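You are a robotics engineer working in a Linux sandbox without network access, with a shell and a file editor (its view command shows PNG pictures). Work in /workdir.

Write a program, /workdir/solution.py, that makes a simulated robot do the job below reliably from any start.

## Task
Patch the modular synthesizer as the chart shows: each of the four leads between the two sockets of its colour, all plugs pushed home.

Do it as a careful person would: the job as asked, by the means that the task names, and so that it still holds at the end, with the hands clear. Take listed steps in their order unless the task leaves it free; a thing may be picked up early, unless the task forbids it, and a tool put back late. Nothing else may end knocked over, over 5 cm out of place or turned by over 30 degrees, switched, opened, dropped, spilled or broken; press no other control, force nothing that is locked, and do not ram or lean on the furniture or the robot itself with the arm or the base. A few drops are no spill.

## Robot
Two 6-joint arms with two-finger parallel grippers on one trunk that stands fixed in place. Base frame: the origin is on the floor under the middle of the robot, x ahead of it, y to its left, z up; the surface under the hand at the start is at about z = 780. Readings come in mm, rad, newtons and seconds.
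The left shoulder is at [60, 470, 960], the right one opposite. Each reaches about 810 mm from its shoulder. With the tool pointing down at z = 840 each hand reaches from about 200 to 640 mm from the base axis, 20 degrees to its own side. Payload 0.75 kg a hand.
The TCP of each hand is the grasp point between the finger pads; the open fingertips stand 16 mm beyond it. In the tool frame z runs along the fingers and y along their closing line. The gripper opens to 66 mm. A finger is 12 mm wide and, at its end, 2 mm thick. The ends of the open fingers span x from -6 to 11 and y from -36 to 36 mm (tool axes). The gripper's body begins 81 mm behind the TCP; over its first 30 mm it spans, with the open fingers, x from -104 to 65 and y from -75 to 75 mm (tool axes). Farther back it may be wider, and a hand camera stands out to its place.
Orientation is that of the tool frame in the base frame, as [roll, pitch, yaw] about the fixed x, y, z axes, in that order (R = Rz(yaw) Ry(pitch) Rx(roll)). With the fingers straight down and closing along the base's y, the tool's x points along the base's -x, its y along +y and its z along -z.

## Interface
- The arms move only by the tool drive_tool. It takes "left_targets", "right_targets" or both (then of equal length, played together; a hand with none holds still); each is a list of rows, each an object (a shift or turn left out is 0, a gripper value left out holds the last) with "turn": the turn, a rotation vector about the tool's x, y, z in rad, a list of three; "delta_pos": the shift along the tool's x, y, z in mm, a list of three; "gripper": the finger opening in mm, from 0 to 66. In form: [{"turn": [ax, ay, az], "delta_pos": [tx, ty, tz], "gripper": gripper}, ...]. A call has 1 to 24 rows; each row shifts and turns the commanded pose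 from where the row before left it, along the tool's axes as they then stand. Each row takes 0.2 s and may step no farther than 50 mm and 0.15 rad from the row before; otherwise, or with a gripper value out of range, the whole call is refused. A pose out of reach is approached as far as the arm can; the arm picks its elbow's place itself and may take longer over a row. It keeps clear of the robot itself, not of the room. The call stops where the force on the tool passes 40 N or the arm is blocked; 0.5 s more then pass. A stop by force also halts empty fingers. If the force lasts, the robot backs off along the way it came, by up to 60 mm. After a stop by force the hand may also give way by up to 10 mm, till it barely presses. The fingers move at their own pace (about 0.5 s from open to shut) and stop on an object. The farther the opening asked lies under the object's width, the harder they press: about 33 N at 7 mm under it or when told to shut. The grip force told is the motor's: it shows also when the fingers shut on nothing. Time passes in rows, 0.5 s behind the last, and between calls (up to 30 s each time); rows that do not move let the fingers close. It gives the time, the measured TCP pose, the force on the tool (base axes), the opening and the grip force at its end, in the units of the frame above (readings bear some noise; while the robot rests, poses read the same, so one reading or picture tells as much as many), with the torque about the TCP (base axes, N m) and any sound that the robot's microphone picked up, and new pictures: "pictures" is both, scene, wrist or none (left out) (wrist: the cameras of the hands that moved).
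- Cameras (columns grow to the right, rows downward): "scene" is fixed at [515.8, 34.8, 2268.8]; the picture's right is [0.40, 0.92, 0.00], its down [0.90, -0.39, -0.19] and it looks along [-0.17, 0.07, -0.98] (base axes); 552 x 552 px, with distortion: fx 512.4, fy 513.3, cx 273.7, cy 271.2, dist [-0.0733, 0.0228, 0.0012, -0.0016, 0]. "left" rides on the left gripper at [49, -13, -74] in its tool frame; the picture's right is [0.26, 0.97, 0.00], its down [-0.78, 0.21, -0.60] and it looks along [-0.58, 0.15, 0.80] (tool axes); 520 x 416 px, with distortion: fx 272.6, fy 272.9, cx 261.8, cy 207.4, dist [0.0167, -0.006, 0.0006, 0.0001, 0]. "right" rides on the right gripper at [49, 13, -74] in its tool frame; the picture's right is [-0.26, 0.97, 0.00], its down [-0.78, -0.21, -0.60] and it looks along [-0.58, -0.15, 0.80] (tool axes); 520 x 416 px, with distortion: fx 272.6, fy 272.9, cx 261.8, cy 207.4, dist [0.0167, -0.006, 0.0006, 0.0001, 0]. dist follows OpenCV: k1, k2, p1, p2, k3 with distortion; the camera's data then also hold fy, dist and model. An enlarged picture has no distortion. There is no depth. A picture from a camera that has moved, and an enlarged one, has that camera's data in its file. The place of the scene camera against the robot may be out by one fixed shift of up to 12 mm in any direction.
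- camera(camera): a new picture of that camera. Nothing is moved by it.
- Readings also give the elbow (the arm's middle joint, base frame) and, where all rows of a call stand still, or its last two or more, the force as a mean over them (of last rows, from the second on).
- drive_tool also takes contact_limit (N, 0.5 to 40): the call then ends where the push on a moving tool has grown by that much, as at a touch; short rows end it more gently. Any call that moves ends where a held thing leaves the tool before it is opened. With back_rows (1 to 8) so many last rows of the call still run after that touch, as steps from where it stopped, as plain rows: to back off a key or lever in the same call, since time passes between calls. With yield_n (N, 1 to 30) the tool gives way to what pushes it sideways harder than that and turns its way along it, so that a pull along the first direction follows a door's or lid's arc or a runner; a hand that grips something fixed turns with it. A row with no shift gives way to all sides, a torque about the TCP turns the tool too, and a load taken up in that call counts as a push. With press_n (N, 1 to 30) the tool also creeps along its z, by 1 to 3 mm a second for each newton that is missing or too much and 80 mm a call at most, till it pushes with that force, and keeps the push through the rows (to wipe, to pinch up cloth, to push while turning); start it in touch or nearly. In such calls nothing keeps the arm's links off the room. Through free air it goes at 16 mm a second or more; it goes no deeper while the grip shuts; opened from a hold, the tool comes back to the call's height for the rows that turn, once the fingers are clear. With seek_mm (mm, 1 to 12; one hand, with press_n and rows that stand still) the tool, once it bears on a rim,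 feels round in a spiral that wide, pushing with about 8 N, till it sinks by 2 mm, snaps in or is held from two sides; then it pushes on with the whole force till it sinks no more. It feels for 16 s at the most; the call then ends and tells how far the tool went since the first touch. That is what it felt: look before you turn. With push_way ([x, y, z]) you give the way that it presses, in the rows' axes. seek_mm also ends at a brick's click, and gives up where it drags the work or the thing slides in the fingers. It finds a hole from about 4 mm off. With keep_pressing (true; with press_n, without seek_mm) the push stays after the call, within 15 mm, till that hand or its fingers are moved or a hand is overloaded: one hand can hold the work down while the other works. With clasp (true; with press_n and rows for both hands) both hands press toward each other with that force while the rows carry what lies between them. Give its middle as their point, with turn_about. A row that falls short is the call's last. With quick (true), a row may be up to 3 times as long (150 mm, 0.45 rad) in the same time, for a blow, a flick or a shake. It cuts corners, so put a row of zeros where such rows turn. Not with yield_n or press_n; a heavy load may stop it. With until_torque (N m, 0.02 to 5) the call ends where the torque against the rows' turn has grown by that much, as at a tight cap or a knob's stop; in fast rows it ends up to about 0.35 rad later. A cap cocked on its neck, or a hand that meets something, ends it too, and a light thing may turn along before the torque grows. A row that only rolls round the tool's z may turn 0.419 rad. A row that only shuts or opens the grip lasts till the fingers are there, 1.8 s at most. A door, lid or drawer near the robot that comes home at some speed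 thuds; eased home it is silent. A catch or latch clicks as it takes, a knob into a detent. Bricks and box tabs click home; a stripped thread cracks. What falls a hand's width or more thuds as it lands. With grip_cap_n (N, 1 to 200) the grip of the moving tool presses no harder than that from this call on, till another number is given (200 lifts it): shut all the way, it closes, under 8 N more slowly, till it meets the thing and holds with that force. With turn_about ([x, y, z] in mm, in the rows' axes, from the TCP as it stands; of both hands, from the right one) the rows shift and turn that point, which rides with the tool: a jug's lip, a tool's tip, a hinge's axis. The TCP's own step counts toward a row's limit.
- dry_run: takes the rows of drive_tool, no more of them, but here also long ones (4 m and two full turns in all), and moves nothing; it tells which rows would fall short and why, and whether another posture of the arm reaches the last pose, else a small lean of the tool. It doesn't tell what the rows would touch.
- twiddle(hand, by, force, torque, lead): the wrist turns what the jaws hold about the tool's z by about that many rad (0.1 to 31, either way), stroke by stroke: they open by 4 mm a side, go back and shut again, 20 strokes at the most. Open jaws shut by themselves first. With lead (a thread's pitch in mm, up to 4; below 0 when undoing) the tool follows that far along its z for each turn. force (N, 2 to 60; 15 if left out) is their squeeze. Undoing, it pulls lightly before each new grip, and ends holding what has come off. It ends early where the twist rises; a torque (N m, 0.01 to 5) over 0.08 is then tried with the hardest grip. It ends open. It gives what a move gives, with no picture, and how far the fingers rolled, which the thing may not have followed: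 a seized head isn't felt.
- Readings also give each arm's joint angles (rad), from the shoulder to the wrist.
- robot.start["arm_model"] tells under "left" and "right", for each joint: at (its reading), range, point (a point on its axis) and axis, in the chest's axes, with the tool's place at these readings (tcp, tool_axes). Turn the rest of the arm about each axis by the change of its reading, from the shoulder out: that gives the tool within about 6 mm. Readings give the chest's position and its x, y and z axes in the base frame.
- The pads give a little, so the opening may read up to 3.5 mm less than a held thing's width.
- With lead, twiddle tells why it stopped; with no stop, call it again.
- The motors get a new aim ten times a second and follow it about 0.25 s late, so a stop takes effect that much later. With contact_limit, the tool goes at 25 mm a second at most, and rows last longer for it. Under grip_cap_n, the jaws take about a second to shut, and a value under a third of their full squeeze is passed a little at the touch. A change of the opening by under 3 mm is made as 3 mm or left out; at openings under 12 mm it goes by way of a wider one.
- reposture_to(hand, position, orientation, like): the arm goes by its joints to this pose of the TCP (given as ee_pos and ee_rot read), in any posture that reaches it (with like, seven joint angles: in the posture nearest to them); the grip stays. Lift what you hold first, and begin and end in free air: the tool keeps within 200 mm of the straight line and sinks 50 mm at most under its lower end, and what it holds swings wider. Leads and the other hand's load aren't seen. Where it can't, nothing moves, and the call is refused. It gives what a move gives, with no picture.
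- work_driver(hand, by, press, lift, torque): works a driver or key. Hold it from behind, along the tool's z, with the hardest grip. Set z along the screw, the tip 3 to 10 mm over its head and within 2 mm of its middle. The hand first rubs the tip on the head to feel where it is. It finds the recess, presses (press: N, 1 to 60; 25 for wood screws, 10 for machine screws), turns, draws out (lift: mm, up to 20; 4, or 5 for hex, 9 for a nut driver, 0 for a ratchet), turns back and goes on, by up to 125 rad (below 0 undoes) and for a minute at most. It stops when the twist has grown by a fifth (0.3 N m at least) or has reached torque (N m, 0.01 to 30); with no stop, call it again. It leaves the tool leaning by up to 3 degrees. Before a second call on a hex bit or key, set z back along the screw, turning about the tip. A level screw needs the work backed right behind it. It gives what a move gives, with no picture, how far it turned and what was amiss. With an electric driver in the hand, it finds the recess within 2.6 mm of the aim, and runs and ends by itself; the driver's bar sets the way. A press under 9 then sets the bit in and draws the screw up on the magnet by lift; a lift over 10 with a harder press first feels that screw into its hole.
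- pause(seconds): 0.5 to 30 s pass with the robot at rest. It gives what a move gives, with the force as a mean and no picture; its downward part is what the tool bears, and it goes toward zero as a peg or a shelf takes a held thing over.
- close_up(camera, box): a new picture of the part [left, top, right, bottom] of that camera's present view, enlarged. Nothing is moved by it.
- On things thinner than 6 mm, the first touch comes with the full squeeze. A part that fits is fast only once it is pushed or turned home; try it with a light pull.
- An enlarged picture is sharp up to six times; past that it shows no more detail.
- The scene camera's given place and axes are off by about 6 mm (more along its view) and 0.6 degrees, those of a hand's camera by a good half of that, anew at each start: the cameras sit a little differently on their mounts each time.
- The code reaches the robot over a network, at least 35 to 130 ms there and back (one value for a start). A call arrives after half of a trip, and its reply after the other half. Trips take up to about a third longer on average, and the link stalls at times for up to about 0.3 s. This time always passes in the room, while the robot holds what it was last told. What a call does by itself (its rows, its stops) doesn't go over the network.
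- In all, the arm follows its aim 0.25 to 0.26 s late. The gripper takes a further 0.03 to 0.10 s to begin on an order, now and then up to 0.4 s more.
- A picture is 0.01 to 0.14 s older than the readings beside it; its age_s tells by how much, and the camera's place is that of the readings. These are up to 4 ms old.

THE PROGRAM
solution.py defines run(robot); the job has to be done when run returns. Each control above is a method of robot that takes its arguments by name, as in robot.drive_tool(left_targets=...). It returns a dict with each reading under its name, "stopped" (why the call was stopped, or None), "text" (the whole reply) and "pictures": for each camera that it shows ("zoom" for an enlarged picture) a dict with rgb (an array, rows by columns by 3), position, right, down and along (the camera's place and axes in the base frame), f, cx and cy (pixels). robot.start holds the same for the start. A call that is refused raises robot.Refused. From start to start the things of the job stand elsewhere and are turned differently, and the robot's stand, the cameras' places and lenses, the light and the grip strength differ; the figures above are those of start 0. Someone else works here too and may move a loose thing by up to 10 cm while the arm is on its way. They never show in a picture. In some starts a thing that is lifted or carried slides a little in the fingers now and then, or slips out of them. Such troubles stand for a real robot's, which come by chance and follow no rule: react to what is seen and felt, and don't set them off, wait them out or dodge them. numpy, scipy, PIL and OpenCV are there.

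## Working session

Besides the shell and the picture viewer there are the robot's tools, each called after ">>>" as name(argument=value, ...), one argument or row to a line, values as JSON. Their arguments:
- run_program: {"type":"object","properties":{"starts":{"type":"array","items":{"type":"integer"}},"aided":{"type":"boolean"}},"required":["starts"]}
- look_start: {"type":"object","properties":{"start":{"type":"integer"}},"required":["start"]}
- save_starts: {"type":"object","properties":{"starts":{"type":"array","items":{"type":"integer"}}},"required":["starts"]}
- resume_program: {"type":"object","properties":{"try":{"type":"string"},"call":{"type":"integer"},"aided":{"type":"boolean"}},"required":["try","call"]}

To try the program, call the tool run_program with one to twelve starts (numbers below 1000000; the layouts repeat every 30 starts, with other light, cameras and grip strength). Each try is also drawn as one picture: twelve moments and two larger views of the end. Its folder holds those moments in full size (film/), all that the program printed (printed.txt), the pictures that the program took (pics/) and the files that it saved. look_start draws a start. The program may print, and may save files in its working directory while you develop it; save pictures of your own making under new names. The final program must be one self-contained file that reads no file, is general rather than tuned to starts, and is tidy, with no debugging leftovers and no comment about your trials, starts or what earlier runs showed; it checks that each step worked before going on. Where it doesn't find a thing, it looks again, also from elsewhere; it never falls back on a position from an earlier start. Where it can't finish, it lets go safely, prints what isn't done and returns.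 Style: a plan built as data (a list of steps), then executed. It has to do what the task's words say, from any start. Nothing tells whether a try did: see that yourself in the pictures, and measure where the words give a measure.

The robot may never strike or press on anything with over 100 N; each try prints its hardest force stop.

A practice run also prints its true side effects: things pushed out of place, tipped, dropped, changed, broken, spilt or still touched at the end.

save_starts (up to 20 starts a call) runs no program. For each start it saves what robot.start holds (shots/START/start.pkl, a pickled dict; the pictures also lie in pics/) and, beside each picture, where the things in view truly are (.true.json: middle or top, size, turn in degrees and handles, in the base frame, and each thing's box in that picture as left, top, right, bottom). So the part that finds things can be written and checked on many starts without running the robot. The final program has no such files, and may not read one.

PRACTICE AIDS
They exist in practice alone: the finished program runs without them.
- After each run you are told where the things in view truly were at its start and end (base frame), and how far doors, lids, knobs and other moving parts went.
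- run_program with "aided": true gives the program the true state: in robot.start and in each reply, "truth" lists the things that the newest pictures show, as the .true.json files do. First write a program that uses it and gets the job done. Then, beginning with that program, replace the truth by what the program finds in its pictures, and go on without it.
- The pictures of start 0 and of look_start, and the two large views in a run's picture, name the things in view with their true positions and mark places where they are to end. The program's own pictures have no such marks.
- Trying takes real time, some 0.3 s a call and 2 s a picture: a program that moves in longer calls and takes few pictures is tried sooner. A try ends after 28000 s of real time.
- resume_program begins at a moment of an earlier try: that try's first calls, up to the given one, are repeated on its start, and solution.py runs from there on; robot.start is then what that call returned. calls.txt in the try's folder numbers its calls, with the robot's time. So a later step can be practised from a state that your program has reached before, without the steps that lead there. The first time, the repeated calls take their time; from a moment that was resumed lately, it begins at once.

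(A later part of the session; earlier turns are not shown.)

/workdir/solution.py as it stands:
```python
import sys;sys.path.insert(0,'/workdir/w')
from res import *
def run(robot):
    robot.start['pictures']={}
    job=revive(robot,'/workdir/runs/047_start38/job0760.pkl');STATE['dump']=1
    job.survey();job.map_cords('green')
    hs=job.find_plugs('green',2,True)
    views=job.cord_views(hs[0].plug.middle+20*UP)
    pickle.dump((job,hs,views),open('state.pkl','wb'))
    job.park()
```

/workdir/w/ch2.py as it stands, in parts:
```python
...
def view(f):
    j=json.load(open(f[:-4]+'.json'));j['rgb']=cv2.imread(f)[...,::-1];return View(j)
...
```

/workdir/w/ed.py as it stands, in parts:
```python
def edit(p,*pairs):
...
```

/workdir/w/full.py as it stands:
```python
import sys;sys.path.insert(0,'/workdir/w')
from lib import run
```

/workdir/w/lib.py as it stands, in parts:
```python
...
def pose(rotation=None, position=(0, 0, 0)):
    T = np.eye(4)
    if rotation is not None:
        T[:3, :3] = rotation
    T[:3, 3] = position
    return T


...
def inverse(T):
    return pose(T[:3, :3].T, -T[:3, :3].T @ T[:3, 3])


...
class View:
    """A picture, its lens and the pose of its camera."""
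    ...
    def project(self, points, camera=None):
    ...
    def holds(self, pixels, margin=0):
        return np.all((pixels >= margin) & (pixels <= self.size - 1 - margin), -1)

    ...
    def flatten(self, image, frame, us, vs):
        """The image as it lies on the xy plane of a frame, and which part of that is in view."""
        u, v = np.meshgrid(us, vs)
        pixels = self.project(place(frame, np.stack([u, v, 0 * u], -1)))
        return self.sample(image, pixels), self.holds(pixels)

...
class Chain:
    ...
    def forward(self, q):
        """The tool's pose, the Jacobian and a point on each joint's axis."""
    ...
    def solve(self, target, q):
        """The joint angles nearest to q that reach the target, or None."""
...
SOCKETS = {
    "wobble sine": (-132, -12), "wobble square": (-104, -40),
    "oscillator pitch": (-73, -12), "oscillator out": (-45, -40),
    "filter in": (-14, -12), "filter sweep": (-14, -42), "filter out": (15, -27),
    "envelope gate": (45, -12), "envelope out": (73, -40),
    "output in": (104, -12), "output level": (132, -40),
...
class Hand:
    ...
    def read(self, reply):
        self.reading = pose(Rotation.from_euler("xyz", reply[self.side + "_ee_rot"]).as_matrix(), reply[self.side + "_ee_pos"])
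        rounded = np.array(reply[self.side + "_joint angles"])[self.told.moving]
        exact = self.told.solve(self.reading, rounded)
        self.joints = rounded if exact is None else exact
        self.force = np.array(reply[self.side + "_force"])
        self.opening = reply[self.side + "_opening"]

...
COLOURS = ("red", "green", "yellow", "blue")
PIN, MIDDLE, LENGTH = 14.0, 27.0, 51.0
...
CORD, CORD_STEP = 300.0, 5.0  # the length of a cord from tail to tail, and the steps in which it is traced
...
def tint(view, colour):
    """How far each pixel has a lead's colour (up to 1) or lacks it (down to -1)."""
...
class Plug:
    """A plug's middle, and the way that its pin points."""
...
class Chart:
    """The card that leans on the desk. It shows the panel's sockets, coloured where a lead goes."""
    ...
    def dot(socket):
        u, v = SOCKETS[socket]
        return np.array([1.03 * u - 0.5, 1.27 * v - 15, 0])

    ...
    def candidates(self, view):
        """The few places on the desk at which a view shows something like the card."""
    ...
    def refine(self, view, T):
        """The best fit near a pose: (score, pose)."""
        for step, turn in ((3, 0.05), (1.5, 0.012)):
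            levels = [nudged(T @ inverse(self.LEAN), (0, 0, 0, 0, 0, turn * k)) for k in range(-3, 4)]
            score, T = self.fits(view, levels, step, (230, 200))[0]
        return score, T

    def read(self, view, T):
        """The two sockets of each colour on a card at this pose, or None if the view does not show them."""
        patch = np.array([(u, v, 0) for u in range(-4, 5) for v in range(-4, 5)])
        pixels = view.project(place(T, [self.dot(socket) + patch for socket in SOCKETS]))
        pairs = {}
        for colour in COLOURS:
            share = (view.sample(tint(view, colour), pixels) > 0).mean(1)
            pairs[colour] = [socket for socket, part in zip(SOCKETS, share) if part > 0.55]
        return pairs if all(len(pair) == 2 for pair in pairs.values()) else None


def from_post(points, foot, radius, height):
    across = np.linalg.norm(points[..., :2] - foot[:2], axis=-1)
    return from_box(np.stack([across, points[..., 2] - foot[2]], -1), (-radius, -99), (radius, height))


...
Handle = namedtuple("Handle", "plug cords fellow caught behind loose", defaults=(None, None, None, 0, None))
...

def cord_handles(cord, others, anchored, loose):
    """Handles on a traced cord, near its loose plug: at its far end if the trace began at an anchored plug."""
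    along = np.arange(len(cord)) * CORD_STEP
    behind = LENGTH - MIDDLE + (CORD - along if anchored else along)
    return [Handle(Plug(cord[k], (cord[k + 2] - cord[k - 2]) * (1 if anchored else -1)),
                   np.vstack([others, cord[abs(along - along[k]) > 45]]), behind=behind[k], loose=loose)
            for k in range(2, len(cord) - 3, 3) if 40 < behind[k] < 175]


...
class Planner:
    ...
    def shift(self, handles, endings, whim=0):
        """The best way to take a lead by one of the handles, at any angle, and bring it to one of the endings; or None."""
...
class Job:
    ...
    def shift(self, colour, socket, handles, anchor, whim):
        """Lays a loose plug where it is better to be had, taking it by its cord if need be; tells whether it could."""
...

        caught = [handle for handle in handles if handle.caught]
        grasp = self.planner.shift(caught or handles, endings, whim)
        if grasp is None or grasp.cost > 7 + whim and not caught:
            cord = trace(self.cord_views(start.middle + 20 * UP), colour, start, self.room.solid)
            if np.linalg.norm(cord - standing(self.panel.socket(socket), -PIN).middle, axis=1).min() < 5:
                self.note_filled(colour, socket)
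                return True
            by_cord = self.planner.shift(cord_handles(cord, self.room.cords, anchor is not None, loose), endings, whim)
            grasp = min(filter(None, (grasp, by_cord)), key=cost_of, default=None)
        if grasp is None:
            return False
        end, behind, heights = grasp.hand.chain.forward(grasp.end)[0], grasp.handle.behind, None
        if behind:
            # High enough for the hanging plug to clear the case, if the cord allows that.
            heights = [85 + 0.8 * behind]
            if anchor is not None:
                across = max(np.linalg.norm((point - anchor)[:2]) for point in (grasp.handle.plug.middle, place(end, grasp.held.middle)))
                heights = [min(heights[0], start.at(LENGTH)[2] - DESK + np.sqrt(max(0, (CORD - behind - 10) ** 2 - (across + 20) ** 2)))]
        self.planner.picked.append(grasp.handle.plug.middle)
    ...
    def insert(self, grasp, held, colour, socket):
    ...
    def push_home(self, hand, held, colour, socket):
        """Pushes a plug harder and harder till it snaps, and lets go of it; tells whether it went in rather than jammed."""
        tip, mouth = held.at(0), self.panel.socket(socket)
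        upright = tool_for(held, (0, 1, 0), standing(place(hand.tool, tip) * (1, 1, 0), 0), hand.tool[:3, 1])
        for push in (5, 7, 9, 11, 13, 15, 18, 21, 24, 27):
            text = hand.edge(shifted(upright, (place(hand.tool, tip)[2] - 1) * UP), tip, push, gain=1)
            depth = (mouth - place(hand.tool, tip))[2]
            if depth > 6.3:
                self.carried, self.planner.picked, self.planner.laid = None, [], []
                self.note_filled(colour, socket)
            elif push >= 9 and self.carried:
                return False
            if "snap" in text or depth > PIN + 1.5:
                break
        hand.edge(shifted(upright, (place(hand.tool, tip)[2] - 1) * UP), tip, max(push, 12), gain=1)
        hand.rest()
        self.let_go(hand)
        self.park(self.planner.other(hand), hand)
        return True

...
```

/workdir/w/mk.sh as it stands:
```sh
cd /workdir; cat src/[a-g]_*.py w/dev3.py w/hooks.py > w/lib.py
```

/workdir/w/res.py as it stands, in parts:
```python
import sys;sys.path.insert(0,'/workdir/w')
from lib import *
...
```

View /tmp/m.png

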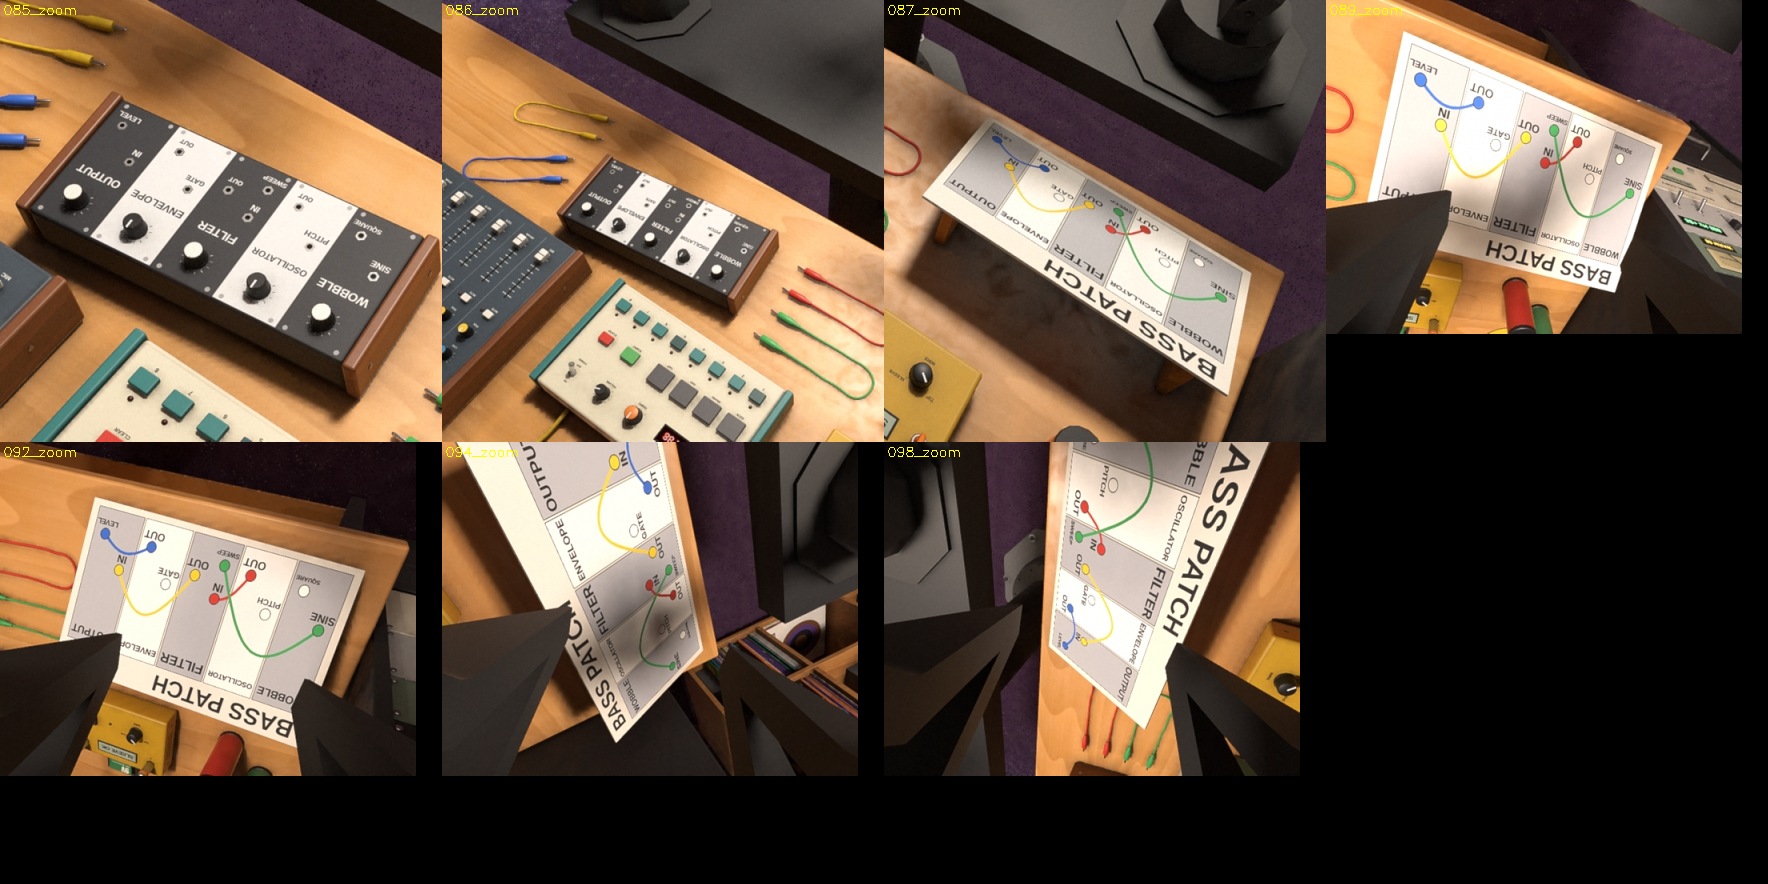

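```bash
cd /workdir; cat > /tmp/e.py <<'E'
import sys;sys.path.insert(0,'/workdir/w')
from ed import edit
edit('src/e_room.py',(("    def read(self, view, T):","\n\ndef from_post"),'''    def read(self, view, T):
        """The two sockets of each colour on a card at about this pose, or None if the view does not show them."""
        us, vs = np.arange(-170, 170), np.arange(-100, 10)
        colours = np.stack([tint(view, colour) > 0 for colour in COLOURS], -1).astype(np.float32)
        covered = cv2.blur(view.flatten(colours, T, us, vs)[0], (9, 9))
        # The pattern of sockets is slid, turned and stretched till most colour lies on it.
        slides = range(-12, 13, 2)
        u, v, turn, stretch = np.array(list(itertools.product(slides, slides, np.arange(-2, 3) / 50, (0.97, 1, 1.03)))).T[..., None]
        across, up, _ = np.array([self.dot(socket) for socket in SOCKETS]).T
        shares = covered[np.round(up + v + turn * across - vs[0]).astype(int), np.round(stretch * across + u - us[0]).astype(int)]
        best = shares[np.sort(shares, 1)[:, -2:].sum((1, 2)).argmax()]
        pairs = {colour: list(itertools.compress(SOCKETS, best[:, k] > 0.6)) for k, colour in enumerate(COLOURS)}
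        return pairs if all(len(pair) == 2 for pair in pairs.values()) else None
'''))
edit('src/g_job.py',("tip, max(push, 12), gain=1)","tip, np.clip(push, 12, 20), gain=1)"),
('''            by_cord = self.planner.shift(cord_handles(cord, self.room.cords, anchor is not None, loose), endings, whim)
''','''            by_cord = self.planner.shift(cord_handles(cord, self.room.cords, anchor is not None, loose), endings, whim)
            if by_cord is None and anchor is None:
                by_cord = self.planner.shift(cord_handles(cord, self.room.cords, True, None), endings, whim)
'''))
edit('src/f_plan.py',('''def cord_handles(cord, others, anchored, loose):
    """Handles on a traced cord, near its loose plug: at its far end if the trace began at an anchored plug."""
    along = np.arange(len(cord)) * CORD_STEP
    behind = LENGTH - MIDDLE + (CORD - along if anchored else along)
    return [Handle(Plug(cord[k], (cord[k + 2] - cord[k - 2]) * (1 if anchored else -1)),''','''def cord_handles(cord, others, far, loose):
    """Handles on a traced cord, near the loose plug at which the trace begins, or near the one at its far end."""
    along = np.arange(len(cord)) * CORD_STEP
    behind = LENGTH - MIDDLE + (CORD - along if far else along)
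    return [Handle(Plug(cord[k], (cord[k + 2] - cord[k - 2]) * (1 if far else -1)),'''))
E
python /tmp/e.py; sh w/mk.sh
cat > /tmp/t.py <<'E'
import sys;sys.path.insert(0,'/workdir/w')
from lib import *
import lib_old,glob,json,time
def load(f):
    d=json.load(open(f[:-4]+'.json'));d['rgb']=cv2.imread(f)[...,::-1];return View(d)
good={'red':['oscillator out','filter in'],'green':['wobble sine','filter sweep'],'yellow':['filter out','output in'],'blue':['envelope out','output level']}
job=pickle.load(open(sorted(glob.glob('/workdir/runs/047_start122/job*.pkl'))[0],'rb'))
h=job.hands[0]
for n in ('087','089','092','094','098','105','107'):
    v=load('/workdir/runs/047_start122/pics/%s_zoom.png'%n)
    if n=='087': v.pose=job.scene.pose
    else:
        T=v.pose@inverse(h.given_mount)
        for q0 in ([0.3,0.3,1.5,0,1.3,r] for r in (0,-2,2)):
            q=h.told.solve(T,q0)
            if q is not None: break
        v.pose=h.chain.forward(q)[0]@h.mount
    s,T=job.chart.refine(v,job.chart.pose);t=time.time();r=job.chart.read(v,T)
    print(n,'%.2f'%s,lib_old.Chart.read(job.chart,v,T) is not None,r==good if r else None,'%.2f'%(time.time()-t))
for s in sorted(glob.glob('/workdir/shots/*/start.pkl'),key=lambda f:int(f.split('/')[-2]))[:50]:
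    st=pickle.load(open(s,'rb'));v=View(st['pictures']['scene']);C=Chart();out=[]
    for T in C.candidates(v):
        sc,T=C.refine(v,T);r=C.read(v,T);o=lib_old.Chart.read(C,v,T)
        out.append('%.2f%s%s'%(sc,'-' if o is None else 'o','-' if r is None else 'N' if r==good else 'WRONG'))
    print(s.split('/')[-2],*out,end=' | ',flush=True)
E
cd /tmp; time python t.py
```

```text
087 0.77 False True 0.05
089 0.63 False True 0.02
092 0.71 False True 0.03
094 0.52 False None 0.03
098 0.64 False None 0.02
105 0.63 False True 0.03
107 0.70 True True 0.03
0 0.81-- 0.57-- 0.53-- | 1 0.79-- 0.53-- 0.55-- | 2 0.88-- 0.59-- 0.54-- | 3 0.85-- 0.57-- 0.55-- | 4 0.85-- 0.50-- 0.48-- | 5 0.82-- 0.58-- 0.58-- | 6 0.80-- 0.60-- 0.64-- | 7 0.71-- 0.54-- 0.57-- | 8 0.87-- 0.60-- 0.54-- | 9 0.85-- 0.56-- 0.53-- | 10 0.85-- 0.58-- 0.56-- | 11 0.89-- 0.61-- 0.59-- | 12 0.86-- 0.60-- 0.58-- | 13 0.82-- 0.56-- 0.51-- | 14 0.81-- 0.51-- 0.51-- | 15 0.81oN 0.57-- 0.53-- | 16 0.84-- 0.54-- 0.57-- | 17 0.78-- 0.57-- 0.56-- | 18 0.86-- 0.52-- 0.52-- | 19 0.83-- 0.64-- 0.62-- | 30 0.81-- 0.59-- 0.57-- | 31 0.85-- 0.62-- 0.55-- | 32 0.82-- 0.62-- 0.56-- | 33 0.80-- 0.62-- 0.60-- | 34 0.78-- 0.62-- 0.53-- | 36 0.79-- 0.65-- 0.65-- | 37 0.69-- 0.66-- 0.55-- | 38 0.77-- 0.59-- 0.50-- | 40 0.84-- 0.58-- 0.47-- | 41 0.84-- 0.56-- 0.51-- | 42 0.80-- 0.55-- 0.57-- | 43 0.87-- 0.52-- 0.49-- | 44 0.68-- 0.61-- 0.42-- | 45 0.82-- 0.61-- 0.62-- | 46 0.81-- 0.66-- 0.60-- | 47 0.72oN 0.63-- 0.57-- | 48 0.84-- 0.57-- 0.62-- | 49 0.82-- 0.65-- 0.59-- | 60 0.82-- 0.54-- 0.58-- | 61 0.84-- 0.59-- 0.59-- | 62 0.79-- 0.60-- 0.59-- | 63 0.85-- 0.58-- 0.50-- | 64 0.80-- 0.59-- 0.52-- | 65 0.78-- 0.66-- 0.59-- | 66 0.87-- 0.62-- 0.55-- | 67 0.77-- 0.51-- 0.54-- | 68 0.81-- 0.64-- 0.60-- | 69 0.83-- 0.55-- 0.53-- | 70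 0.83-- 0.59-- 0.53-- | 71 0.82-- 0.64-- 0.55-- | 
real	1m12.173s
user	1m6.518s
sys	0m5.604s
```

```bash
cd /workdir; cat > /tmp/t.py <<'E'
import sys;sys.path.insert(0,'/workdir/w')
from lib import *
import lib_old,glob,json,time
def load(f):
    d=json.load(open(f[:-4]+'.json'));d['rgb']=cv2.imread(f)[...,::-1];return View(d)
good={'red':['oscillator out','filter in'],'green':['wobble sine','filter sweep'],'yellow':['filter out','output in'],'blue':['envelope out','output level']}
for run in sorted(glob.glob('/workdir/runs/04[57]_*')+glob.glob('/workdir/runs/039_*')):
    js=sorted(glob.glob(run+'/job*.pkl'))
    if not js: continue
    job=pickle.load(open(js[0],'rb'));out=[]
    for f in sorted(glob.glob(run+'/pics/0[0-9][0-9]_zoom.png')):
        d=json.load(open(f[:-4]+'.json'))
        if d['position'][2]<1250: continue
        v=load(f);v.pose=job.scene.pose;c=v.project(job.chart.pose[:3,3])
        if not v.holds(c,120): continue
        s,T=job.chart.refine(v,job.chart.pose)
        if s<.6: continue
        r=job.chart.read(v,T);o=lib_old.Chart.read(job.chart,v,T)
        out.append('%s%s'%('-' if o is None else 'o','-' if r is None else 'N' if r==good else 'WRONG'))
    print(run[14:],*out,end=' | ',flush=True)
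E
cd /tmp; time python t.py
```

```text
039_start12 oN oN | 039_start13 oN oN | 039_start17 oN oN | 039_start18 oN oN | 039_start19 oN oN | 039_start35 oN oN | 039_start39 oN oN | 039_start44 oN oN | 045_start134 oN oN | 045_start159 oN oN | 045_start38 oN oN | 045_start44 oN oN | 045_start47 oN oN | 045_start64 oN oN | 045_start67 oN oN | 045_start99 oN oN | 047_start109 oN oN | 047_start122 -N -N -N | 047_start137 oN oN | 047_start155 oN oN | 047_start159 oN oN | 047_start34 -N -N | 047_start37 oN oN | 047_start38 oN oN | 047_start69 oN oN | 047_start78 oN oN | 
real	0m11.080s
user	0m8.317s
sys	0m1.530s
```

```bash
cd /workdir; sed -i 's/>1350/>1250/' w/hooks.py; sh w/mk.sh; cp w/full.py solution.py; cp -r src w/src_049; rm -rf runs/00* runs/01* runs/02*
```

```text
(no output)
```

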